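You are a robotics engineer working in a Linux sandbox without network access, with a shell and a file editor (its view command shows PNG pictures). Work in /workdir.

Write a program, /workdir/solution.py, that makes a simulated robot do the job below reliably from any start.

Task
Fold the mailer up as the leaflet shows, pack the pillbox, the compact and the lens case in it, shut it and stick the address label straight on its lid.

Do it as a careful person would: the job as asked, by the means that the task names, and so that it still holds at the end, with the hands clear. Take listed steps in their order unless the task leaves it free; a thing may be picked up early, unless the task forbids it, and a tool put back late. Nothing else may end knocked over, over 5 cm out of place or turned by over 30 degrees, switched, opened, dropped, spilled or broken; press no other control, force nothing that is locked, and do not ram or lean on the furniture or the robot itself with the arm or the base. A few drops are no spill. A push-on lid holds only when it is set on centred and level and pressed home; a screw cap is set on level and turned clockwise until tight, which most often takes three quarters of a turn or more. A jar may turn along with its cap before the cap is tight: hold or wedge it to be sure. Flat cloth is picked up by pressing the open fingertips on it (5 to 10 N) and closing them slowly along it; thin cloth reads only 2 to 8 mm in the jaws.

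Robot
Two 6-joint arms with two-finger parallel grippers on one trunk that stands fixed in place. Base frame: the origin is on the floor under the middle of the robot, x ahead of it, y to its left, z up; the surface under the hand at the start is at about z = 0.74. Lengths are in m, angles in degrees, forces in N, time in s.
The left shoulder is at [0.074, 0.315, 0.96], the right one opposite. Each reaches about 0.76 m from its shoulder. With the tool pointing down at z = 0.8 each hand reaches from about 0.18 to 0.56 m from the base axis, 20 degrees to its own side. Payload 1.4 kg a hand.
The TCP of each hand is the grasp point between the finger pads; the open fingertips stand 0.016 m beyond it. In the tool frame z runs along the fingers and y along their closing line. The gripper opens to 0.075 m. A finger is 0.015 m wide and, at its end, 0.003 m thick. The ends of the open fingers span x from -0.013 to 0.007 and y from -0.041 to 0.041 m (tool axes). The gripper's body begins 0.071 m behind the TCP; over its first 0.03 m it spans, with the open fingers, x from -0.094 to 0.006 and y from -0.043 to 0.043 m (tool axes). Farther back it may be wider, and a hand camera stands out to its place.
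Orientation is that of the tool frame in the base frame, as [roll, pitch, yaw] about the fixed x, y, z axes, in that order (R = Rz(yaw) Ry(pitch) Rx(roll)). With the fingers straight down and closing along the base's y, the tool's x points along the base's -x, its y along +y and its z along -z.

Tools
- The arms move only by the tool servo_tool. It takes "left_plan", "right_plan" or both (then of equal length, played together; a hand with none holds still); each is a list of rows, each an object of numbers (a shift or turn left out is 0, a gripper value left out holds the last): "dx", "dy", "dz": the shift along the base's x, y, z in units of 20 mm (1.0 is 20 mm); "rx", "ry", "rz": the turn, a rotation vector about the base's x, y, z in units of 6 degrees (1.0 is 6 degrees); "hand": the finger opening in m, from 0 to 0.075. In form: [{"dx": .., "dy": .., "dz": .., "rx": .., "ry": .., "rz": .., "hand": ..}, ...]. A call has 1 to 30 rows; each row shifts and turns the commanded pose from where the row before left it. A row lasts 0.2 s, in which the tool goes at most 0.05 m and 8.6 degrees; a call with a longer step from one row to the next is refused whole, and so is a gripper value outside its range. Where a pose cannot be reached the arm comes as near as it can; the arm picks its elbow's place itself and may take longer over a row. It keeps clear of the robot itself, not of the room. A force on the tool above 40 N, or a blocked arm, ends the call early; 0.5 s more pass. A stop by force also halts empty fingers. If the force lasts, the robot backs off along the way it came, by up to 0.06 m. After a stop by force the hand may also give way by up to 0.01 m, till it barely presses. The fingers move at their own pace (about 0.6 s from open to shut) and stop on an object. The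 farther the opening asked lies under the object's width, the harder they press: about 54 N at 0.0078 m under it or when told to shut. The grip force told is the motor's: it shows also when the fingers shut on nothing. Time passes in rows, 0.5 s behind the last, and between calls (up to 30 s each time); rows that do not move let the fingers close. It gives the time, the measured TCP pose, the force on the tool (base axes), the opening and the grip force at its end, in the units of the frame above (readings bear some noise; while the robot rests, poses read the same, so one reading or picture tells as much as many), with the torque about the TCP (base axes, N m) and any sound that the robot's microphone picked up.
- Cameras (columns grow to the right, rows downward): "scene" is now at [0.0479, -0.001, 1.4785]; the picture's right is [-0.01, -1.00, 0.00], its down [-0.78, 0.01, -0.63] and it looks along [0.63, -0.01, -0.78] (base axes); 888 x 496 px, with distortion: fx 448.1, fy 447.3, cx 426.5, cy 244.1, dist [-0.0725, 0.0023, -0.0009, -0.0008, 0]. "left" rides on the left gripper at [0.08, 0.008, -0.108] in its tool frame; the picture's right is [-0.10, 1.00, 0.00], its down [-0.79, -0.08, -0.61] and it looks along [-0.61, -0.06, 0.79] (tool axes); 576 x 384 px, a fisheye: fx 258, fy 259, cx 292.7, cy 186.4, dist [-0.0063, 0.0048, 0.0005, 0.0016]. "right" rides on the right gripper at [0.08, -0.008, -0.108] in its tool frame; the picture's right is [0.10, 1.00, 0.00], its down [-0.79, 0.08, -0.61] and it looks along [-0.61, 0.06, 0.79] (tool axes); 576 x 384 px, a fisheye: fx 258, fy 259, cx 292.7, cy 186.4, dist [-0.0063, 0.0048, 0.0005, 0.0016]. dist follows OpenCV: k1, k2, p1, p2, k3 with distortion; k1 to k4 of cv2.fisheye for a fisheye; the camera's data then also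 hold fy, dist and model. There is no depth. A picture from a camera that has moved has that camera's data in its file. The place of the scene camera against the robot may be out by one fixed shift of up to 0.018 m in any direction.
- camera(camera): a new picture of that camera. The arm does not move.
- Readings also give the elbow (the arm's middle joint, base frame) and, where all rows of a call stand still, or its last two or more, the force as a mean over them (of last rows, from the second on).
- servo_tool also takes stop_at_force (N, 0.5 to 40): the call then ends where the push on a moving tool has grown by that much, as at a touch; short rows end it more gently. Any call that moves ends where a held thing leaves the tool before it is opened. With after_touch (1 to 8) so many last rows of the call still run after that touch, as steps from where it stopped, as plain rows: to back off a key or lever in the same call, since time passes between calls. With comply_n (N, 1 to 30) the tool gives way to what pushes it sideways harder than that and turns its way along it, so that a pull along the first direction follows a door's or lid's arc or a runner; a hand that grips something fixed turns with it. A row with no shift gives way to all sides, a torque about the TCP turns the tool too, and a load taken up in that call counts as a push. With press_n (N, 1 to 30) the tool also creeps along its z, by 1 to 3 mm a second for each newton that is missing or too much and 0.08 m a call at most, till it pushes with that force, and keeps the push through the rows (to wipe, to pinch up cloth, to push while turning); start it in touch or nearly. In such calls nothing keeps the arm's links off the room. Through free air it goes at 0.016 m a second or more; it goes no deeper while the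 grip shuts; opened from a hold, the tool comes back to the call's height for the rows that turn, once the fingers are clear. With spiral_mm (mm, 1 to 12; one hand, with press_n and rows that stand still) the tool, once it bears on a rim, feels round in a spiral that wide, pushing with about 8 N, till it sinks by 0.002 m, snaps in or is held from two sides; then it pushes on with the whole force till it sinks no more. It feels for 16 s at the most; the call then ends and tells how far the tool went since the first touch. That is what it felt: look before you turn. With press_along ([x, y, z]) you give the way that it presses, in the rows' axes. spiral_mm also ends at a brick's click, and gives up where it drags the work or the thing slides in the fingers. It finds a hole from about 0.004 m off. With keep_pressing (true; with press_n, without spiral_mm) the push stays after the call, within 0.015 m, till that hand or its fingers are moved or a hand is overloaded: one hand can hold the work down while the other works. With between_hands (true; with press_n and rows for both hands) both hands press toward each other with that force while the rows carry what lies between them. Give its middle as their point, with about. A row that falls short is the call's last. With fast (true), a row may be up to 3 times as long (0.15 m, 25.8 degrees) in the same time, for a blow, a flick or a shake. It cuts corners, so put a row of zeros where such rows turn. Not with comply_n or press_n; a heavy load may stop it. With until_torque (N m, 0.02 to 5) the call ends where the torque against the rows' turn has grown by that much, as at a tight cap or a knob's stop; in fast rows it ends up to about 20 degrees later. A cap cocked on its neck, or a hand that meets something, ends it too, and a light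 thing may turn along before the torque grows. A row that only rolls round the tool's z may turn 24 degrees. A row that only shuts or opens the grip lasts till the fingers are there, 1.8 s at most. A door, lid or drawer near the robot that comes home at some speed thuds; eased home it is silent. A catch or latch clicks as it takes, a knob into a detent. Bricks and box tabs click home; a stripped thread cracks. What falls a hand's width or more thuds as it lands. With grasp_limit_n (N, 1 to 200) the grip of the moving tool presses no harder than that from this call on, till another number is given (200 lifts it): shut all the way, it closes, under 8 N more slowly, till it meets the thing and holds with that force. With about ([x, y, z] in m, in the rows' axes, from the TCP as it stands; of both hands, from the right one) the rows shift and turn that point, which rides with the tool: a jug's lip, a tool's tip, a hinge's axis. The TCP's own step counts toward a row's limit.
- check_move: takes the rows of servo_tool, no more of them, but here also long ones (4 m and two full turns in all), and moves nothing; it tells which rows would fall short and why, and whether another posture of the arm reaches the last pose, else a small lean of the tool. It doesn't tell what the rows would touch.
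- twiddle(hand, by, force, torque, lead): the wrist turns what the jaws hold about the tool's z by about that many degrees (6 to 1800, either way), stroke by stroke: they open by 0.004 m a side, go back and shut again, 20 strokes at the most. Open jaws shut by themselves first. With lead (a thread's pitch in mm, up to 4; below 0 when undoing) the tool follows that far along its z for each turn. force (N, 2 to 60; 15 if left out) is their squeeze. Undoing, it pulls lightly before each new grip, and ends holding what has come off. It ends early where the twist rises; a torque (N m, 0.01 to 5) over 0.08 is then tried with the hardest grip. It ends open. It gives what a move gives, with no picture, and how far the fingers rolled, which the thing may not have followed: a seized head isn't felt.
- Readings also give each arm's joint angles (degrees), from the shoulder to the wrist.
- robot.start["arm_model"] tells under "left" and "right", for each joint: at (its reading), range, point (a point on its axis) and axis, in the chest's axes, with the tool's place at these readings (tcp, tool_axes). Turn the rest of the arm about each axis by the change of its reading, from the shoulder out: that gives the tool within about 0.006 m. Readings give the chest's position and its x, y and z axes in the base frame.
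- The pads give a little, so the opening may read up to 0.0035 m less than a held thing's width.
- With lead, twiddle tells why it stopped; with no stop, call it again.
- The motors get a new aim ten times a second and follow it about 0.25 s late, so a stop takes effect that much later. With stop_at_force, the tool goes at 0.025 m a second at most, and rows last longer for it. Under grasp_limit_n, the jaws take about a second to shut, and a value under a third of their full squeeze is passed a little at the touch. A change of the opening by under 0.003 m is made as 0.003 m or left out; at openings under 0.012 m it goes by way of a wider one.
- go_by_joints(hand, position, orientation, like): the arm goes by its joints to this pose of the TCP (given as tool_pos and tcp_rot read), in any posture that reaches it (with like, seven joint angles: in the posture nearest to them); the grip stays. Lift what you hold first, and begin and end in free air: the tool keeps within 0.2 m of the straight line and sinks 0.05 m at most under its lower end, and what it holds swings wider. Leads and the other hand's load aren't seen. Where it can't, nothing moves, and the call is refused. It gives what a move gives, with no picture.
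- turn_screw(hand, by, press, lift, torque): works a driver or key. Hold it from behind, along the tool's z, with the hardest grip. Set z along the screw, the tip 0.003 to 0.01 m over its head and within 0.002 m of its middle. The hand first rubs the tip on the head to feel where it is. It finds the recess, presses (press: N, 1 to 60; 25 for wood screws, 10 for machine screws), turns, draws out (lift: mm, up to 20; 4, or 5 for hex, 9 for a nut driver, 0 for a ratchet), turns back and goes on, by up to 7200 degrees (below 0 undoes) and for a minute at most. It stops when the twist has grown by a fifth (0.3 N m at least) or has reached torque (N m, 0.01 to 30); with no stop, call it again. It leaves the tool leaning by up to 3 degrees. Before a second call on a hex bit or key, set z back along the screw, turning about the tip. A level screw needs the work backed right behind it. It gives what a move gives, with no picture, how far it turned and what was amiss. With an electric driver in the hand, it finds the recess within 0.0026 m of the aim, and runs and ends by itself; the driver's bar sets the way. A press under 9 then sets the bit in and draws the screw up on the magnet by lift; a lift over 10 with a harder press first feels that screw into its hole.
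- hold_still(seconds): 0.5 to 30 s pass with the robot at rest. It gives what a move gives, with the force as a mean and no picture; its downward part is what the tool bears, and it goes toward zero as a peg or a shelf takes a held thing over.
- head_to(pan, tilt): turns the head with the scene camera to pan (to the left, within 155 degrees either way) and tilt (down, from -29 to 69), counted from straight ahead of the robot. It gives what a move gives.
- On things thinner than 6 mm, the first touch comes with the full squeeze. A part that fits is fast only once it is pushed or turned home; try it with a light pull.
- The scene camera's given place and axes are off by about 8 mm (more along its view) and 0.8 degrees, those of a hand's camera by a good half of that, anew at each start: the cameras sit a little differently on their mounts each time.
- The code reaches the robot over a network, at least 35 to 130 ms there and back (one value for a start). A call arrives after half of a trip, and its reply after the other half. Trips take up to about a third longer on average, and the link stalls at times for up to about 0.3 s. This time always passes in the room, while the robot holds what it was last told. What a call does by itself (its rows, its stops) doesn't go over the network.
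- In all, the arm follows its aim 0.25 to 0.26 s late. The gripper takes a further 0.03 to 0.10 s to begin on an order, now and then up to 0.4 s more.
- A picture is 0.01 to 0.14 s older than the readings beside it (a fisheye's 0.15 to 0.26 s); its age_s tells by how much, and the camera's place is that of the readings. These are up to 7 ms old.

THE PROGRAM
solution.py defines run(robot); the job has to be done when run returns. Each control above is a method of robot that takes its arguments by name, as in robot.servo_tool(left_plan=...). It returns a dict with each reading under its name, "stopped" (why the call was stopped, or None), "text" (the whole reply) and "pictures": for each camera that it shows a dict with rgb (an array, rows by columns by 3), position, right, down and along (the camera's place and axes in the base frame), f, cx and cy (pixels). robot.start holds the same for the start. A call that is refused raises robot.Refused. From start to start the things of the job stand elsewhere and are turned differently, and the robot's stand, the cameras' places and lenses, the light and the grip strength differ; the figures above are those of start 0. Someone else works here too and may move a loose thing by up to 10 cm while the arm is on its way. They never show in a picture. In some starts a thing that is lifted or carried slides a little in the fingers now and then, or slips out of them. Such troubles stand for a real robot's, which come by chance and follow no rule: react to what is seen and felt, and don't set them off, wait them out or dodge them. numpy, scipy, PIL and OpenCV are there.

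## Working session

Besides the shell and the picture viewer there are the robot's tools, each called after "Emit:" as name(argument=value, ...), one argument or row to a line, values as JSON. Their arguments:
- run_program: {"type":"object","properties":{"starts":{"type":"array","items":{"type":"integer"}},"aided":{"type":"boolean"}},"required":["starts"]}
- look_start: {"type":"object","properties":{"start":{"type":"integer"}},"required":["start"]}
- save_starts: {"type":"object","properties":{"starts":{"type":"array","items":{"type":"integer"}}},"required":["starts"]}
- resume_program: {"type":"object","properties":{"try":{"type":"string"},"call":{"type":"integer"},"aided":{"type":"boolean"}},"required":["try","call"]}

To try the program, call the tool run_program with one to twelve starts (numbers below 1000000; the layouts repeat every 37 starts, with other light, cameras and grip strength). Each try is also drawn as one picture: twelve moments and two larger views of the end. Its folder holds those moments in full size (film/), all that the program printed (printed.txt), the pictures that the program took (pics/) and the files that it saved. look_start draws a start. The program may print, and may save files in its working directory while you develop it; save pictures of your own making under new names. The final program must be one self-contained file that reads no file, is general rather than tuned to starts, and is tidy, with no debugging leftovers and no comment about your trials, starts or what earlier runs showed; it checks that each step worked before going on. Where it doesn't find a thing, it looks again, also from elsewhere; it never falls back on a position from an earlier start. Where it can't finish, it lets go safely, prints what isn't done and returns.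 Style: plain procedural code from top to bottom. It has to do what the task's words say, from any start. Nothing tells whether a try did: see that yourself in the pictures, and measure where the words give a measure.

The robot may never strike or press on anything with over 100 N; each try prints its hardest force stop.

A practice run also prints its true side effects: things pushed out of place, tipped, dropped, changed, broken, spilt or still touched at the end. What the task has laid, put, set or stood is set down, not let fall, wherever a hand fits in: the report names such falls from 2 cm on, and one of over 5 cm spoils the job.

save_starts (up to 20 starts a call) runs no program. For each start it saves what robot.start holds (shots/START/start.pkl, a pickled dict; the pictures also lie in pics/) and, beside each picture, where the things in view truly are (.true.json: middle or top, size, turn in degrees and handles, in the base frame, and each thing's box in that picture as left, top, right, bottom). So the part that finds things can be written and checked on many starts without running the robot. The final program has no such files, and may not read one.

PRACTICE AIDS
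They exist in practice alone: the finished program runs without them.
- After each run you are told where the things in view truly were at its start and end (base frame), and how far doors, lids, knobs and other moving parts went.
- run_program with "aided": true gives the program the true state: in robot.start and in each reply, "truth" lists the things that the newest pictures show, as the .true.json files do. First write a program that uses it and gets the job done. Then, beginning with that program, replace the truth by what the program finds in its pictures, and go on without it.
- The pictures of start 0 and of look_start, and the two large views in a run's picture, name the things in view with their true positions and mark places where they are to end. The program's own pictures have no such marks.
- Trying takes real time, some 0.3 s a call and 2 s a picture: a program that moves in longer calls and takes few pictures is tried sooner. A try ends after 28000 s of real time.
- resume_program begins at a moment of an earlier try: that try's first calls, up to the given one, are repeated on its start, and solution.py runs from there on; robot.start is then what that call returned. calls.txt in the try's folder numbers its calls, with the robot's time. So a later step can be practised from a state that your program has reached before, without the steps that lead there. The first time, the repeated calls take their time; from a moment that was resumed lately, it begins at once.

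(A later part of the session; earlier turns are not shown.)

```bash
cd /workdir && cat src/pack.py src/look.py src/shut.py
```

```text
# For each thing: its length and width, its place in the mailer, and the hand's heading there with its roll on
# the way in and at the floor.
PACKING = {'pillbox': (0.098, 0.032, (0.022, 0.0), 90, -14, -14), 'compact': (0.056, 0.056, (-0.008, 0.03), 180, -6, -6),
           'lens case': (0.062, 0.03, (-0.012, -0.031), 90, -10, -2)}
PADS = (0.002, 0, 0)


def in_mailer(T):
    return outside(T[:3, 3], S['box'], 0.113, 0.16) < 0


def sticks_out(name, T):
    """How far a packed thing reaches into the room that the wings and the tuck flap need."""
    length, breadth = PACKING[name][:2]
    r = 0.005 if name == 'pillbox' else breadth / 2
    x, y, _ = apply(inv(S['box']) @ T, [(*p, 0) for p in oblong(0, length - 2 * r, breadth - 2 * r)]).T
    return max(np.abs(y).max() + r - 0.073, -x.min() + r - 0.05)


def best_grip(name, T, others):
    """The hand's pose on a thing, the breadth that it takes, its pitch, and whether it can go into the mailer so."""
    length, breadth = PACKING[name][:2]
    base = T[2, 3] - STANDS[name][0]
    turns = {'pillbox': (0, 180), 'lens case': (0, 90, 180, 270), 'compact': range(0, 360, 15)}[name]
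    found = []
    for turn, pitch, roll in itertools.product(turns, (26, 20, 32, 38, 42), (0, 4, -4, 8, -8, 13, -13)):
        lengthwise = name == 'lens case' and turn % 180 > 0
        size = length if lengthwise else breadth
        half = min(size + 0.024, WIDE) / 2
        G = pose((*T[:2, 3], base + 0.0045 + 0.7 * half * abs(math.sin(math.radians(roll)))), yaw_of(T) + turn, pitch, roll, PADS)
        fingers = apply(G, list(itertools.product((-0.012, 0.007), (-half - 0.008, half + 0.008), (0,))))
        free = min([outside(fingers, P, *PACKING[other][:2]) for other, P in others.items()] + [0.01])
        direct = pitch <= 32 and abs(roll) <= 4 and not lengthwise
        cost = abs(pitch - 26) / 12 + abs(roll) / 6 + 2 * (not direct) - 200 * free + abs((yaw_of(T) + turn) % 360 - 170) / 150
        if reach_margin('left', [G, up(G, 0.06)]) > 0.04:
            found.append((cost, G, size, pitch, direct))
    if not found:
        raise Failed('the %s is out of reach' % name)
    return min(found, key=lambda grip: grip[0])[1:]


def holding(size):
    return size - 0.007 < width('left') < size + 0.005


def pick_up(name, T, others):
    """Take a thing with the left hand. Gives the grip's figures."""
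    G, size, _, _ = best_grip(name, T, others)
    opening = min(size + 0.024, WIDE)
    over = max((moved(G, -back, 0, 0.13) for back in (0, 0.03, 0.06)), key=lambda P: min(reach_margin('left', [P]), 0.1))
    move(0.18, left=[(over, opening), up(G, 0.05)])
    settle('left', within=0.002, tries=2)
    seen, sure = locate(picture('left'), eye_of('left'), name, T[:2, 3], 0.03, ' close by')
    note('hover', name, '%.2f' % sure, (seen - T)[:3, 3] * 1000, '%.1f' % yaw_of(inv(T) @ seen))  #dev
    if sure < 1 or np.linalg.norm(seen[:2, 3] - T[:2, 3]) > 0.025:
        raise Failed('the %s was moved' % name)
    G, size, pitch, direct = best_grip(name, seen, others)
    move(left=[(up(G, 0.05), min(size + 0.024, WIDE)), up(G, 0.022)])
    settle('left')
    move(0.05, left=G)
    stay('left', 2, 0.0, grasp_limit_n=15)
    note('gripped', name, width('left'), pitch, direct)  #dev
    if not holding(size):
        raise Failed('the %s was missed' % name)
    S['load'] = inv(G) @ up(seen, -STANDS[name][0])
    move(left=up(G, 0.04))
    return size, pitch, direct


def let_go(size):
    """Press what the left hand holds lightly on what is under it, and open."""
    move(0.04, left=(wanted('left'), None, (0, 0, -2)))
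    move(rest=2, options=dict(grasp_limit_n=200), left=(None, min(size + 0.006, WIDE), NO_PUSH))
    S['load'] = None


def set_aside():
    """Set what the left hand holds down on the table beside the mailer, lying as it is easiest to take."""
    def grip(turn):
        return S['box'] @ frame(rz(math.radians(turn)), (-0.02, 0.17, TABLE - FLOOR)) @ inv(S['load'])

    G = min((grip(turn) for turn in (0, 180)), key=lambda G: abs(yaw_of(G) % 360 - 135))
    move(0.1, left=[up(G, 0.045), up(G, 0.02)])
    settle('left')
    move(0.04, left=G)
    let_go(width('left') + 0.01)
    lift_off('left')


def put_in(name, size, pitch):
    length, _, (x, y), heading, roll_in, roll = PACKING[name]
    tilt = math.radians(max(pitch - 28, 0))

    def at(z, roll, x=x, y=y):
        return pose((x, y, 0.0065 + z + length / 2 * tilt), heading, min(pitch, 28), roll, PADS)

    play('left', [pose((-0.03, 0.175, 0.05), 160, pitch, 0, PADS), pose((-0.03, 0.16, 0.088), 150, pitch, 0, PADS), at(0.08, roll_in)], 0.1)
    if holding(size) and has_moved():
        play('left', [at(0.08, roll_in)], 0.1)
    if not holding(size):
        S['load'] = None
        raise Failed('the %s has slipped from the fingers' % name)
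    play('left', [at(0.05, roll_in), at(0.02, (roll_in + roll) / 2)], 0.08)
    settle('left')
    peek('held', 'left')  #dev
    play('left', [at(0, roll)], 0.04)
    let_go(size)
    if name == 'pillbox':
        play('left', [at(0.025, roll), (at(0.024, 0, -0.024), 0.0), at(0.002, 0, -0.024), at(0.002, -4, -0.004),
                      (at(0.002, -13, 0.018), None, (1, 0, 0)), (at(0.014, -5, 0.0), None, NO_PUSH), at(0.1, 0, 0.0)])
    else:
        play('left', [at(0.02, (roll_in + roll) / 2), at(0.05, roll_in), at(0.1, roll_in)], 0.1)
    play('left', [pose((-0.04, 0.17, 0.13), 140, 20)], 0.15)


def pack(name):
    """Put a thing into the mailer. One that can only be taken awkwardly is first set down nearer."""
    for _ in range(4):
        park('left')
        look(free={'lid': (-15, 15)})
        put_back()
        T, sure = find(picture('scene'), S['scene'], name, TABLE + CARD, S['box'][:2, 3], 0.06, ' in the mailer')
        if sure > 1 and in_mailer(T):
            note('packed', name, '%.2f' % sure, (inv(S['box']) @ T)[:2, 3] * 1000, yaw_of(inv(S['box']) @ T), 'out %.1f' % (sticks_out(name, T) * 1000))  #dev
            return
        later = list(PACKING)[list(PACKING).index(name) + 1:]
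        spot('left', 'board', name, *later)
        size, pitch, direct = pick_up(name, S[name], {other: S[other] for other in later})
        if direct:
            put_in(name, size, pitch)
        else:
            set_aside()
    raise Failed('the %s is not in the mailer' % name)


FLOOR = TABLE + CARD / 2
SURVEY = (((0.0, 0.03, 0.08), 150, 10, 0), ((-0.03, 0.02, 0.07), 80, 13, -21), ((0.02, 0.0, 0.07), 130, 35, 0),
          ((-0.06, -0.03, 0.07), 220, 5, 14), ((0.03, 0.07, 0.07), 180, 0, 25), ((-0.07, 0.03, 0.08), 130, -3, -9),
          ((0.0, 0.06, 0.09), 200, 30, 25))


def mirror(hand, T):
    """What is a pose for the left hand, as the same pose for this hand on its own side."""
    m = np.array([1, SIDE[hand], 1, 1])
    return T * m * m[:, None]


def find_blank():
    """A scene picture, and the flat blank's pose in that camera's axes."""
    for tilt in (56, 50, 63):
        S['reply'] = S['robot'].head_to(pan=0, tilt=tilt)
        pic = picture('scene')
        C = cam_pose(pic)
        maps = edge_maps(pic, arms_in(pic, C))
        B = search_card(pic, C, maps, frame(None, (0.44, -0.04, FLOOR)), {}, 0.3, 88)
        X, count = fit_blank(pic, inv(C) @ fit_card(pic, C, maps, B, {}, {})[0], (8, 6, 4, 3, 3))
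        note('blank', count, (C @ X)[:3, 3] * 1000, yaw_of(C @ X))  #dev
        if count > 300:
            return pic, X
    raise Failed('the flat mailer is not to be seen')


def survey(hand, B):
    """Pictures of the blank from this hand in several postures."""
    base = np.array([0.06, 0.3 * SIDE[hand], FLOOR])
    middle = base + unit(B[:3, 3] - base) * min(np.linalg.norm(B[:3, 3] - base), 0.49)
    above = moved(mirror(hand, pose((-0.04, 0.08, 0.15), 150)), *middle)
    move(0.2, **{hand: (above, WIDE)})
    views = []
    for key in SURVEY:
        T = moved(mirror(hand, pose(*key)), *middle)
        if reach_margin(hand, [blend(wanted(hand), T, s) for s in (0.25, 0.5, 0.75, 1)]) > 0.05:
            move(rest=2, **{hand: T})
            settle(hand, within=0.002, tries=1)
            views.append(dict(hand=hand, pic=picture(hand), q=motor_angles(hand), way=S[hand]['way'].copy()))
    move(0.2, **{hand: above})
    park(hand)
    return views


def fit_views(views, B):
    """Find the blank in the hands' pictures and calibrate the arms on them."""
    tips = {}
    for hand in SIDE:
        found = [(v['pic'], t) for v in views if v['hand'] == hand for t in [find_tips(v['pic'])] if t is not None]
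        if found:
            tips[hand] = found[0][0], np.median([t for _, t in found], 0)
    starts = [planar(x, y) for x in (0, -0.018, 0.018) for y in (0, -0.018, 0.018)]
    for _ in range(3):
        for v in views:
            H = S[v['hand']]
            X = inv(fk(v['hand'], v['q'] + H['offset'] - H['play'] * v['way']) @ H['eye']) @ B
            v['X'], v['count'] = max((fit_blank(v['pic'], X @ start) for start in starts), key=lambda fit: fit[1])
        good = [v for v in views if v['count'] > 110]
        B, misfit = calibrate(good, tips, B)
        starts = starts[:1]
        note('calibrated', [int(v['count']) for v in views], '%.2f' % misfit, B[:3, 3] * 1000, yaw_of(B))  #dev
    return B, misfit < 1.6 and all(sum(v['hand'] == hand for v in good) > 3 and hand in tips for hand in SIDE)


def get_bearings():
    """Find the blank, and on it learn where the hands and all cameras truly are."""
    park('left', 'right')
    pic, X = find_blank()
    for _ in range(3):
        before = cam_pose(pic) @ X
        B = up(planar(*before[:2, 3], yaw_of(before)), FLOOR)
        views = survey('left', B) + survey('right', B)
        pic, X = find_blank()
        shift = inv(before) @ cam_pose(pic) @ X
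        if np.linalg.norm(shift[:2, 3]) > 0.004 or abs(yaw_of(shift)) > 1:
            continue
        B, good = fit_views(views, B)
        if good:
            S.update(box=B, scene=B @ inv(X), angles={})
            calibrated()  #dev
            return
    raise Failed('the arms could not be calibrated on the blank')


def sight(angles, free):
    """The mailer's pose, its angles and how well they fit, from a new scene picture."""
    pic, C = picture('scene'), S['scene']
    maps = edge_maps(pic, arms_in(pic, C))
    near = fit_card(pic, C, maps, S['box'], angles, free)
    far = fit_card(pic, C, maps, search_card(pic, C, maps, S['box'], angles, 0.12, 32), angles, free)
    best = far if far[2] > max(near[2] + 0.06, 0.32) else near
    looked(*best[:2], free, best[2], near[2])  #dev
    return best


def look(guess=None, free=None):
    """Update the mailer's pose, and those of its angles that are free within a range."""
    for _ in range(2):
        B, angles, fit = sight({**S['angles'], **(guess or {})}, free or {})
        if fit > 0.22:
            S.update(box=B, angles=angles)
            return
    raise Failed('the mailer is not to be seen')


def has_moved():
    """Whether the mailer is plainly seen to lie elsewhere than it did; the arms may hide much of it."""
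    B, _, fit = sight(S['angles'], {})
    off = inv(S['box']) @ B
    if fit > 0.32 and (np.linalg.norm(off[:2, 3]) > 0.006 or abs(yaw_of(off)) > 2.5):
        S['box'] = B
        return True
    return False


def spot(hand, *names):
    """Find things on the hand's side of the table with the scene camera, or else with that hand's camera."""
    names = list(names)
    for y in (None, 0.38, 0.2):
        if y is not None:
            move(0.18, **{hand: (mirror(hand, pose((0.33, y, 0.93), 180, 38)), WIDE)})
        pic, C = (picture('scene'), S['scene']) if y is None else (picture(hand), eye_of(hand))
        for name in names[:]:
            middle, reach = ((0.46, 0.22), 0.4) if name in PACKING else ((0.46, 0.38 * SIDE[hand]), 0.3)
            T, sure = locate(pic, C, name, middle, reach, '' if y is None else ' close by')
            spotted(name, T, sure)  #dev
            if sure > 1:
                S[name] = T
                names.remove(name)
            elif name == 'board':
                break
        if not names:
            return
    raise Failed('the %s is not to be seen' % names[0])


def find_stands():
    spot('left', 'board')
    spot('right', 'label')
    park('left', 'right')


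def on_tuck(tuck=8, force=0, twist=0, lid=0):
    """The hand on the upright tuck flap, pressing the mailer down through the lid and twisting the flap."""
    F = panel('tuck', back=90, lid=lid, tuck=tuck)
    T = F @ inv(panel('tuck', back=90)) @ pose((0.0565, 0.03, 0.2015), 90, 40, 0, PADS)
    push = np.array((3 * twist, 0, -force))
    return T, None, np.r_[push, np.cross(apply(F, (0.229, 0.03, 0)) - apply(T, (0, 0, -TIP)), push) - (0, twist, 0)]


def take_tuck(hand):
    """Grip the tuck flap from the side, and hold the lid upright by it."""
    T = on_tuck(max(S['angles'].get('tuck', 0), 3), lid=S['angles']['lid'])[0]
    approach(hand, [(moved(T, -0.03, 0.15, 0.02), 0.06), moved(T, 0, 0.07, 0.015)])
    play(hand, [T])
    settle(hand, tries=2)
    play(hand, [(None, 0.012)], rest=2)
    clamp(hand, 'the tuck flap')
    play(hand, [on_tuck(force=5), on_tuck(force=10)])
    S['angles'].update(lid=0, tuck=0)
    with contextlib.suppress(Failed):
        look()


def drop_tuck(hand):
    relax(hand, 0.03)
    T = local(hand)
    play(hand, [moved(T, 0, 0.07, 0.015), moved(T, -0.05, 0.2, 0)], 0.15)


def on_wing(wing, heading, pitch, room, force=0.0, off=0.0015):
    """One fingertip on the lid's wing, and the other behind the lid with some room."""
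    F = panel('wing', back=90, wing=wing)
    P = apply(F, (0.1915, 0.117, -off))
    gap = 0.058 + room - P[0]
    return pose(P, heading, pitch, 0, (-0.002, -gap / 2, 0)), gap, F[:3, 2] * force


def fold_wing(hand):
    """Bend the lid's wing in and pinch it against the lid, while the other hand holds the lid by the tuck flap."""
    name, other = hand + ' wing', OTHER[hand]
    put_back()
    take_tuck(other)
    T, gap, _ = on_wing(0, 110, 36, 0.06, off=0.018)
    approach(hand, [(moved(T, -0.03, 0.07, 0.07), gap), moved(T, 0, 0.03, 0.03), T])
    DEV['show'] = [name, 'lid', 'tuck']  #dev
    for row in ((5, 110, 38, 0.04, 1.5), (30, 105, 44, 0.026, 2.5), (60, 98, 50, 0.018, 3), (90, 90, 56, 0.013, 3),
                (112, 90, 56, 0.007, 3), (132, 90, 56, 0.003, 2), (148, 90, 56, 0, 1), (161, 90, 56, 0, 0)):
        key = on_wing(*row)
        brace = None, None, key[2] * (-0.45, 0.8, 0) + (0, 0, -12)
        move(0.06, **{hand: in_base(hand, key, S['box']), other: in_base(other, brace, S['box'])})
        make_up(hand, 0.5)
        tell('wing %d' % row[0], hand, 'scene')  #dev
    stay(hand, 8)
    tell('pinched', hand, 'scene')  #dev
    DEV['show'] = None  #dev
    unload(hand)
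    T = on_wing(75, 95, 52, 0.018, off=0.008)[0]
    play(hand, [on_wing(140, 90, 56, 0.006), on_wing(110, 90, 56, 0.01), (T, 0.055), moved(T, -0.02, 0.06, 0.05)], 0.08)
    drop_tuck(other)
    park('left', 'right')
    look({name: 87}, {name: (-10, 125), 'lid': (-15, 15), 'tuck': (-20, 20)})
    if S['angles'][name] < 81:
        raise Failed('a wing does not stay in')


def over_tuck(lid, tuck, along, push=NO_PUSH, lift=0.0):
    """One fingertip on the tuck flap, along from its crease, and the other behind the lid."""
    F, G = panel('tuck', back=90, lid=lid, tuck=tuck), panel('lid', back=90, lid=lid)
    P, O = apply(F, (0.229 + along, 0.018, -0.0015 - lift)), apply(G, (0.229, 0.018, -0.0015 - 0.006 * (tuck < 100)))
    roll = math.radians(max(0, lid - 35))
    line = np.array((math.cos(roll), 0, math.sin(roll)))
    T, gap = span(P, P + line * ((O - P) @ G[:3, 2] / (line @ G[:3, 2])), 90, 38)
    return T, 0.034 if lid > 5 else gap, push


def on_lid(lid, roll, gap, force):
    """The rear fingertip on the lid, near its front edge."""
    Q, a = apply(panel('lid', back=90, lid=lid), (0.197, 0.018, -0.0015)), math.radians(roll)
    return (*span(Q - gap * np.array((math.cos(a), 0, math.sin(a))), Q, 90, 38), (0, 0, -force))


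def hold_edge(hand):
    """Hold the mailer down by the outer edge of a side wall, with one fingertip on its top and one against its face."""
    T = pose((0, 0.0837, LID_TOP), 180, 12, 50, (0.002, -0.0045, 0))
    approach(hand, [(moved(T, -0.03, 0.06, 0.06), 0.009), moved(T, 0, 0.016, 0.005)])
    play(hand, [(moved(T, 0, -0.001, 0.003), None, (0, -0.5, 0)), (T, None, (0, -1, -6)), (None, None, (0, -2, -14))], 0.03)


def leave_edge(hand):
    unload(hand)
    T = local(hand)
    play(hand, [moved(T, 0, 0.012, 0.006), moved(T, -0.03, 0.09, 0.06)], 0.1)


def shut(hand='right'):
    """One hand twists the tuck flap forward, then holds the mailer. The other takes the flap over, keeps it bent
    while it swings the lid down until the flap is behind the front wall, and presses the lid home."""
    other = OTHER[hand]
    if S['angles']['lid'] < 20:
        put_back()
    take_tuck(other)
    strain(other, [on_tuck(tuck, 6, twist) for tuck, twist in ((16, 0.15), (30, 0.17), (45, 0.14), (62, 0.12), (78, 0.12))], gain=0.5)
    peek('twisted')  #dev
    T, gap, _ = over_tuck(0, 78, 0.047, lift=0.012)
    approach(hand, [(moved(T, -0.03, 0.12, 0.02), gap), moved(T, 0, 0.02, 0.015), T])
    play(hand, [over_tuck(0, 80, 0.047, (0.35, 0, -2))], 0.03, 2)
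    relax(other, 0.025)
    play(other, [local(other) @ frame(None, (0, 0, -0.06)), pose((-0.06, 0.16, 0.16), 160, 20, 35)], 0.12)
    DEV['show'] = ['lid', 'tuck', 'left wing']  #dev
    tell('handed', hand, other)  #dev
    hold_edge(other)
    tell('edge', other)  #dev
    swing = ((0, 95, 0.044, (0, 0, -2.5)), (0, 110, 0.04, (0.5, 0, -3.3)), (2, 120, 0.036, (-0.5, 0, -4)),
             (14, 122, 0.034, (-1.8, 0, -6)), (27, 122, 0.034, (-1, 0, -6)), (40, 122, 0.034, (0, 0, -5)),
             (52, 122, 0.034, (0, 0, -4)), (62, 122, 0.032, (0, 0, -3.5)), (69, 122, 0.03, (0, 0, -3.5)))
    for row in swing:
        strain(hand, [over_tuck(*row)], 0.05, 0.4)
        tell('swing %d %d' % row[:2], hand, other)  #dev
    for row in ((72, 20, 0.036, 4), (75, 6, 0.042, 5), (81, 0, 0.055, 7), (88, 0, 0.06, 10)):
        strain(hand, [on_lid(*row)], 0.05, 0.3)
        tell('in %d' % row[0], hand, other)  #dev
    leave_edge(other)
    play(hand, [on_lid(90, 0, 0.06, 20)], 0.05, 4)
    DEV['show'] = None  #dev
    lift_off(hand)
    park('left', 'right')
    look({'lid': 90, 'tuck': 90, 'left wing': 90, 'right wing': 90}, {'lid': (-15, 93), 'tuck': (-20, 100)})
    if S['angles']['lid'] < 86:
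        raise Failed('the lid does not stay shut')
```

```bash
cd /workdir && cat src/motion.py src/dbg.py
```

```text
# The joints are springs behind dry friction: how stiff they are, and how far they trail their aim
# when they go down and when they go up.
STIFF = np.array([80.0, 80.0, 80.0, 10.0, 10.0, 10.0])
TRAIL = np.radians([[-0.38, -2.1, -1.1, -1.35, -0.95, -0.72], [0.38, 1.5, 0.75, 1.1, 0.9, 0.72]])
PLAY = np.radians([0.25, 0.05, 0.0, 0.1, 0.2, 0.08])
MOST_BIAS = np.radians([1.2, 1.5, 1.2, 5, 5, 3])
TIP = 0.016
WIDE = 0.075
NO_PUSH = np.zeros(6)

S = {}


class Failed(Exception):
    """A step could not be done."""


def begin(robot):
    S.clear()
    S.update(robot=robot, reply=robot.start, heard=0, astray=set())
    if robot.start['t'] > 1: return  #dev
    for hand in SIDE:
        T = read_pose(robot.start, hand)
        mount = inv(T) @ cam_pose(robot.start['pictures'][hand])
        S[hand] = dict(aim=T, want=ik(hand, T)[0], way=np.zeros(6), push=NO_PUSH, trail=TRAIL.copy(),
                       grip=min(robot.start[hand + '_gripper_width'], WIDE), offset=np.zeros(6), play=PLAY.copy(), bias=np.zeros(6),
                       mount=mount, eye=mount)


def jacobian(hand, q):
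    L = links(hand, q)
    axes = [T[:3, a] for T, a in zip(L, (2, 1, 1, 1, 0, 2))]
    return np.array([np.r_[np.cross(a, L[-1][:3, 3] - T[:3, 3]), a] for a, T in zip(axes, L)]).T


def motor_angles(hand):
    return ik(hand, read_pose(S['reply'], hand))[0]


def joints(hand):
    """The true joint angles, as far as they are known."""
    H = S[hand]
    return motor_angles(hand) + H['offset'] - H['play'] * H['way']


def to_tip(T):
    return T @ frame(None, (0, 0, TIP))


def tip_ik(hand, T):
    return ik(hand, T @ frame(None, (0, 0, -TIP)))


def where(hand):
    """Pose of the point between the fingertips."""
    return to_tip(fk(hand, joints(hand)))


def angles_for(hand, T):
    """Joint angles for a fingertip pose; where that is only just within reach or not quite, the hand leans a little."""
    def leant(turn):
        return frame(rotmat(turn) @ T[:3, :3], T[:3, 3])

    for _ in range(30):
        q, margin = tip_ik(hand, T)
        if margin > 0.04:
            return q
        T = leant(0.008 * unit([tip_ik(hand, leant(axis))[1] - margin + 1e-9 for axis in 0.002 * np.eye(3)]))
    if margin < -0.02:
        note('REACH', hand, np.degrees(q), T[:3, 3] * 1000)  #dev
        raise Failed('a place is out of the %s hand\'s reach' % hand)
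    return q


def wanted(hand):
    return to_tip(fk(hand, S[hand]['want']))


def wrench(push):
    """A force, or a force and a torque, as six numbers."""
    return np.r_[push, 0, 0, 0][:6]


def send(rows, again=True, **options):
    """rows: hand -> list of (joint angles, opening, push). The aim leads by the friction and the push."""
    aims = {}
    for hand, path in rows.items():
        H = S[hand]
        aims[hand] = [(H['aim'], H['grip'])]
        for q, grip, push in path:
            H['way'] = np.clip(H['way'] + (q - H['want']) / np.radians(0.06), -1, 1)
            lead = H['trail'].mean(0) + H['way'] * (np.diff(H['trail'], axis=0)[0] / 2 + H['play'])
            lead = lead + jacobian(hand, q).T @ push / STIFF + H['bias'] - H['offset']
            H['aim'] = fk(hand, np.clip(q + lead, Q_LOW + 0.005, Q_HIGH - 0.005))
            H['want'], H['grip'], H['push'] = q, grip, push
            aims[hand].append((H['aim'], grip))
    done, now = 0, {hand: a.pop(0)[0] for hand, a in aims.items()}
    while done < len(path):
        plans, owner = {hand + '_plan': [] for hand in rows}, []
        for k in range(done, len(path)):
            steps = {hand: row_between(now[hand], a[k][0]) for hand, a in aims.items()}
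            size = np.array([list(row.values()) for row in steps.values()])
            parts = int(max(np.linalg.norm(size[:, :3], axis=1).max() / 2.4, np.linalg.norm(size[:, 3:], axis=1).max() / 1.38)) + 1
            if owner and len(owner) + parts > 30:
                break
            owner += [k] * parts
            for hand, row in steps.items():
                opening = float(np.clip(aims[hand][k][1], 0, WIDE))
                plans[hand + '_plan'] += [dict({n: v / parts for n, v in row.items()}, hand=opening)] * parts
                now[hand] = aims[hand][k][0]
        reply = S['reply'] = S['robot'].servo_tool(**plans, **options)
        said(reply)  #dev
        S['heard'] += 'click' in reply['text']
        if 'out of reach' in reply['text']:
            S['astray'] |= set(rows)
            if 'would meet' in reply['text'] or any(float(m) > 0.002 for m in re.findall(r'short by ([\d.]+) m', reply['text'])):
                for hand in rows:
                    S[hand]['aim'] = read_pose(reply, hand)
                raise Failed('an arm could not get where it had to')
        done = owner[-1] + 1
        if reply['stopped']:
            # A stop sets the aims of both hands back to where they are.
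            for hand in SIDE:
                S[hand]['aim'] = now[hand] = read_pose(reply, hand)
            row = re.search(r'row (\d+)', reply['stopped'])
            go_on = 'held thing' in reply['stopped'] and row
            if not go_on:
                for hand in rows:
                    S[hand].update(way=np.zeros(6), push=NO_PUSH, bias=np.zeros(6))
                    S[hand]['want'] = joints(hand)
            for hand in SIDE:
                if hand not in rows and again:
                    send({hand: [(S[hand]['want'], S[hand]['grip'], S[hand]['push'])] * 2}, again=False)
            if not go_on:
                return False
            done = owner[int(row.group(1)) - 1]
    for hand in rows:
        S[hand]['aim'] = now[hand]
    return True


def move(speed=0.12, rest=1, options=None, **paths):
    """Lead the fingertips through their paths together. A path is a pose or a list of poses, each alone or
    as (pose, opening, push), where None keeps what was; paths of several poses keep step with each other."""
    count = max(len(p) if isinstance(p, list) else 1 for p in paths.values())
    keys = {}
    for hand, path in paths.items():
        H = S[hand]
        keys[hand] = [(wanted(hand), H['grip'], H['push'])]
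        for key in path if isinstance(path, list) else [path]:
            key = (key + (None,) * 2)[:3] if isinstance(key, tuple) else (key, None, None)
            keys[hand].append(tuple(old if new is None else new for old, new in zip(keys[hand][-1], key)))
        keys[hand] += [keys[hand][-1]] * (count + 1 - len(keys[hand]))
    rows = {hand: [] for hand in paths}
    for k in range(count):
        n = 1
        for key in keys.values():
            A, B = key[k][0], key[k + 1][0]
            way = max(np.linalg.norm(B[:3, 3] - A[:3, 3]), 0.2 * np.linalg.norm(rotvec(B[:3, :3] @ A[:3, :3].T)))
            n = max(n, math.ceil(way / (0.2 * speed) - 0.01))
        for hand, key in keys.items():
            (A, g0, f0), (B, g1, f1) = key[k], key[k + 1]
            for i in range(1, n + 1):
                s = i / n
                rows[hand].append((angles_for(hand, blend(A, B, s)), g0 + (g1 - g0) * s, wrench(f0) * (1 - s) + wrench(f1) * s))
    for path in rows.values():
        path += [path[-1]] * rest
    return send(rows, **(options or {}))


def settle(*hands, within=0.001, tries=4):
    """In free air: learn the friction from what is missing, and close the gap."""
    for _ in range(tries):
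        rows = {}
        for hand in hands:
            H = S[hand]
            gap = H['want'] - joints(hand)
            miss = jacobian(hand, H['want']) @ gap
            if np.linalg.norm(miss[:3]) < within and np.linalg.norm(miss[3:]) < 10 * within:
                continue
            for j in np.nonzero(np.abs(gap) > np.radians(0.05))[0]:
                if abs(H['way'][j]) > 0.9:
                    k = int(H['way'][j] > 0)
                    H['trail'][k, j] = np.clip(H['trail'][k, j] + 0.75 * gap[j], TRAIL[k, j] - 0.017, TRAIL[k, j] + 0.017)
                if gap[j] * H['way'][j] > 0 or abs(gap[j]) > np.radians(0.15):
                    H['way'][j] = np.sign(gap[j])
            rows[hand] = [(H['want'], H['grip'], H['push'])] * 2
        if not rows:
            return
        send(rows)


def make_up(hand, gain=0.7):
    """Under load: add what the joints fell short by to their lead. Gives how far the fingertips are off."""
    H = S[hand]
    gap = H['want'] - joints(hand)
    H['bias'] = np.clip(H['bias'] + gain * gap, -MOST_BIAS, MOST_BIAS)
    return np.linalg.norm(where(hand)[:3, 3] - wanted(hand)[:3, 3])


def unload(hand):
    S[hand].update(bias=np.zeros(6), push=NO_PUSH)


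def stay(hand, rows=3, grip=None, **options):
    """Keep the hand where it is for some rows, with another opening if one is given."""
    H = S[hand]
    send({hand: [(H['want'], H['grip'] if grip is None else grip, H['push'])] * rows}, **options)


def relax(hand, grip):
    """Take all load off the hand where it has got to, then open it."""
    unload(hand)
    S[hand].update(way=np.zeros(6))
    S[hand].update(want=joints(hand))
    stay(hand)
    stay(hand, 3, grip, grasp_limit_n=200)


def wait(seconds):
    S['reply'] = S['robot'].hold_still(seconds=seconds)


def width(hand):
    return S['reply'][hand + '_gripper_width']


def squeeze(hand):
    """Shut the jaws hard, and wait until they press."""
    for _ in range(5):
        if S['reply'][hand + '_grip_force'] < 25 or S[hand]['grip'] > 0:
            stay(hand, 3, 0.0, grasp_limit_n=200)


def clamp(hand, what):
    """Shut the jaws, and see that they hold a layer of card."""
    squeeze(hand)
    note('clamped', what, width(hand), S['reply'][hand + '_grip_force'])  #dev
    if not 0.0008 < width(hand) < 0.006:
        raise Failed(what + ' was missed')


def reach_margin(hand, poses):
    return min(tip_ik(hand, T)[1] for T in poses)


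def passable(hand, poses):
    """Whether the arm can go through the poses without meeting the robot."""
    H = S[hand]
    aims = [H['aim']] + [fk(hand, tip_ik(hand, T)[0] + H['trail'].mean(0) - H['offset']) for T in poses]
    text = S['robot'].check_move(**{hand + '_plan': [row_between(A, B) for A, B in zip(aims, aims[1:])]})['text']
    note('CHECK', text[:400].replace('\n', ' / '))  #dev
    return 'short by' not in text


def aim_at(hand, T):
    """In free air: go to a pose by the joints, whatever the arm was told before."""
    H, q = S[hand], tip_ik(hand, T)[0]
    aim = fk(hand, q + H['trail'].mean(0) - H['offset'])
    S['reply'] = S['robot'].go_by_joints(hand=hand, position=aim[:3, 3].tolist(),
                                         orientation=Rot.from_matrix(aim[:3, :3]).as_euler('xyz', degrees=True).tolist())
    H.update(aim=aim, want=q, way=np.zeros(6))
    S['astray'].discard(hand)


def park(*hands):
    """Bring the hands out of the scene camera's view of the table."""
    for hand in hands:
        unload(hand)
    move(0.2, **{hand: pose((0.3, 0.4 * SIDE[hand], 1.03), 180, 25) for hand in hands})
    for hand in S['astray'] & set(hands):
        aim_at(hand, wanted(hand))


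def picture(camera):
    pic = S['robot'].camera(camera=camera)['pictures'][camera]
    keep(camera, pic)  #dev
    return pic


def eye_of(hand):
    return fk(hand, joints(hand)) @ S[hand]['eye']


import pickle, glob, os, time
np.set_printoptions(precision=1, suppress=True, linewidth=200)
LOG, SEEN, DEV = [], {}, dict(truth=None, shift=np.zeros(3), calls=0, stop=None, peek=True)
SHORT = {'front wall': 'front', 'back wall': 'back', 'lid': 'lid', 'tuck flap': 'tuck'}
for _s in SIDE:
    for _a, _b in (('front ear', 'front ear'), ('back ear', 'back ear'), ('lid wing', 'wing'), ('outer wall', 'outer'), ('wall top', 'top'), ('inner wall', 'inner')):
        SHORT[_s + ' ' + _a] = _s + ' ' + _b


def tiny(name):
    return ''.join(w[0] for w in name.split()) if ' ' in name else name


class Spy:
    def __init__(self, robot):
        self.robot, self.start, self.Refused = robot, robot.start, robot.Refused

    def __getattr__(self, name):
        def call(**k):
            r = getattr(self.robot, name)(**k)
            DEV['calls'] += 1
            DEV['t'] = r.get('t', DEV.get('t', 0))
            if name == 'camera':
                DEV['truth'] = r.get('truth')
            return r
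        return call


def note(*a):
    with open('log.txt', 'a') as f:
        print('%d/%.0f' % (DEV['calls'], DEV.get('t', 0)), *a, file=f)


def state():
    return pickle.loads(pickle.dumps({k: v for k, v in S.items() if k not in ('robot', 'reply')}))


def true_pose(name):
    for t in DEV['truth'] or []:
        if t['name'] == name:
            return frame(rz(math.radians(t['yaw'] + 90 * (name in ('mailer', 'address label')))), t['centre']), t['tilt']
    return None, None


def true_angles():
    return {SHORT[t['name'][7:]]: t['now'] for t in DEV['truth'] or [] if t['name'][7:] in SHORT and 'now' in t}


def keep(camera, pic, tag=''):
    small = dict(pic, rgb=cv2.imencode('.png', pic['rgb'])[1])
    LOG.append(dict(cam=camera, tag=tag, pic=small, r={k: v for k, v in S['reply'].items() if k not in ('pictures', 'text', 'truth')},
                    S=state(), truth=DEV['truth'], shift=DEV['shift'], call=DEV['calls']))
    out = ['%s=%.0f' % (tiny(k), v) for k, v in true_angles().items() if abs(v - SEEN.get(k, 0)) > 2.5 and not SEEN.update({k: v})]
    T, tilt = true_pose('mailer')
    if T is not None:
        w = np.r_[T[:2, 3] * 1000, (yaw_of(T) + 90) % 180 - 90, tilt]
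        if np.abs(w - SEEN.get('box', 0)).max() > 1.5:
            SEEN['box'] = w
            out.append('box %.0f %.0f %.0f tilt %.0f' % tuple(w))
    if tag and 'box' in S:
        for name in ('address label',):
            L, tilt = true_pose(name)
            if L is not None and T is not None and L[1, 3] > T[1, 3] - 0.1:
                D = inv(T) @ L
                out.append('label %s yaw %.0f tilt %d' % (D[:3, 3] * 1000, (yaw_of(D) + 90) % 180 - 90, tilt))
    if out or tag:
        note('  pic', len(LOG) - 1, camera, tag, '|', *out)


def peek(tag, camera='scene'):
    if DEV['peek']:
        keep(camera, S['robot'].camera(camera=camera)['pictures'][camera], tag)


def calibrated():
    T, _ = true_pose('mailer')
    if T is not None:
        DEV['shift'] = (S['box'] - T)[:3, 3] * (1, 1, 0)
        note('shift', DEV['shift'] * 1000, 'yaw %.1f' % ((yaw_of(inv(T) @ S['box']) + 90) % 180 - 90))


def miss(T, name):
    G, _ = true_pose(name)
    if G is None:
        return ''
    return 'err %s %.0f' % ((T[:2, 3] - G[:2, 3] - DEV['shift'][:2]) * 1000, (yaw_of(inv(G) @ T) + 90) % 180 - 90)


def looked(B, found, free, fit, near):
    A = true_angles()
    note('look', len(LOG) - 1, 'q %.2f/%.2f' % (fit, near), miss(B, 'mailer'), *['%s=%.0f(%s)' % (tiny(k), found[k], '%.0f' % A[k] if k in A else '') for k in free])


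def spotted(name, T, score):
    note('spot', name, '%.2f' % score, T[:3, 3] * 1000, '%.0f' % yaw_of(T), miss(T, {'label': 'address label', 'board': 'lost property board'}.get(name, name)))


def said(r):
    for l in r['text'].split('\n'):
        if l.strip() and not l.startswith(('left_', 'right_', 't:', 'chest', 'head')) and 'joints allow' not in l and 'stops so far' not in l:
            note('SAID', l[:200])


def tell(tag, hand, camera=None):
    A = {}
    if DEV['peek']:
        c = camera or hand
        pic = S['robot'].camera(camera=c)['pictures'][c]
        A = true_angles()
        SEEN.update(A)
        keep(c, pic)
        LOG[-1]['tag'] = tag
    r, B = S['reply'], inv(S['box'])
    D = where(hand) @ inv(wanted(hand))
    keys = DEV.get('show') or [hand + k for k in (' outer', ' top', ' inner')]
    note('>>', len(LOG) - 1, tag, hand, 'at', (B @ where(hand))[:3, 3] * 1000, 'off', B[:3, :3] @ (where(hand) - wanted(hand))[:3, 3] * 1000, 'rot', B[:3, :3] @ np.degrees(rotvec(D[:3, :3])), 'Fz', r[hand + '_ft_force'][2], 'g', r[hand + '_gripper_width'], r[hand + '_grip_force'], [A.get(k) for k in keys])


def checkpoint(name):
    S['reply'] = S['robot'].hold_still(seconds=0.5)
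    pickle.dump((name, state(), DEV, SEEN, S['reply']['t'], S['reply']['left_tool_pos']), open('state_%d.pkl' % DEV['calls'], 'wb'))
    pickle.dump(LOG, open('log.pkl', 'wb'))
    note('=====', name, time.strftime('%H:%M:%S'))
    if name == DEV['stop']:
        finish()
        raise SystemExit


def resume(robot, steps):
    S['robot'] = Spy(robot)
    if robot.start['t'] < 1:
        return steps
    for f in [f for p in (DEV['from'] if isinstance(DEV['from'], list) else [DEV['from']]) for f in glob.glob('/workdir/runs/%s*/state_%d.pkl' % p)]:
        name, old, dev, seen, t, pos = pickle.load(open(f, 'rb'))
        if abs(t - robot.start['t']) < 5 and np.abs(np.subtract(pos, robot.start['left_tool_pos'])).max() < 0.003:
            S.update(old)
            S.setdefault('astray', set())
            S['angles'].update({'back': 90, 'lid': 0} if name.startswith(('folding the left wing', 'folding the right wing')) else {})
            S.setdefault('place', (0.42, work_place()) if 'label' in S else None)
            DEV.update(shift=dev['shift'], calls=dev['calls'])
            SEEN.update(seen)
            note('resumed', f)
            return steps[[s[0] for s in steps].index(name):]
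    raise SystemExit('no state')


def finish():
    peek('end')
    note('END', time.strftime('%H:%M:%S'))
    pickle.dump(LOG, open('log.pkl', 'wb'))
```

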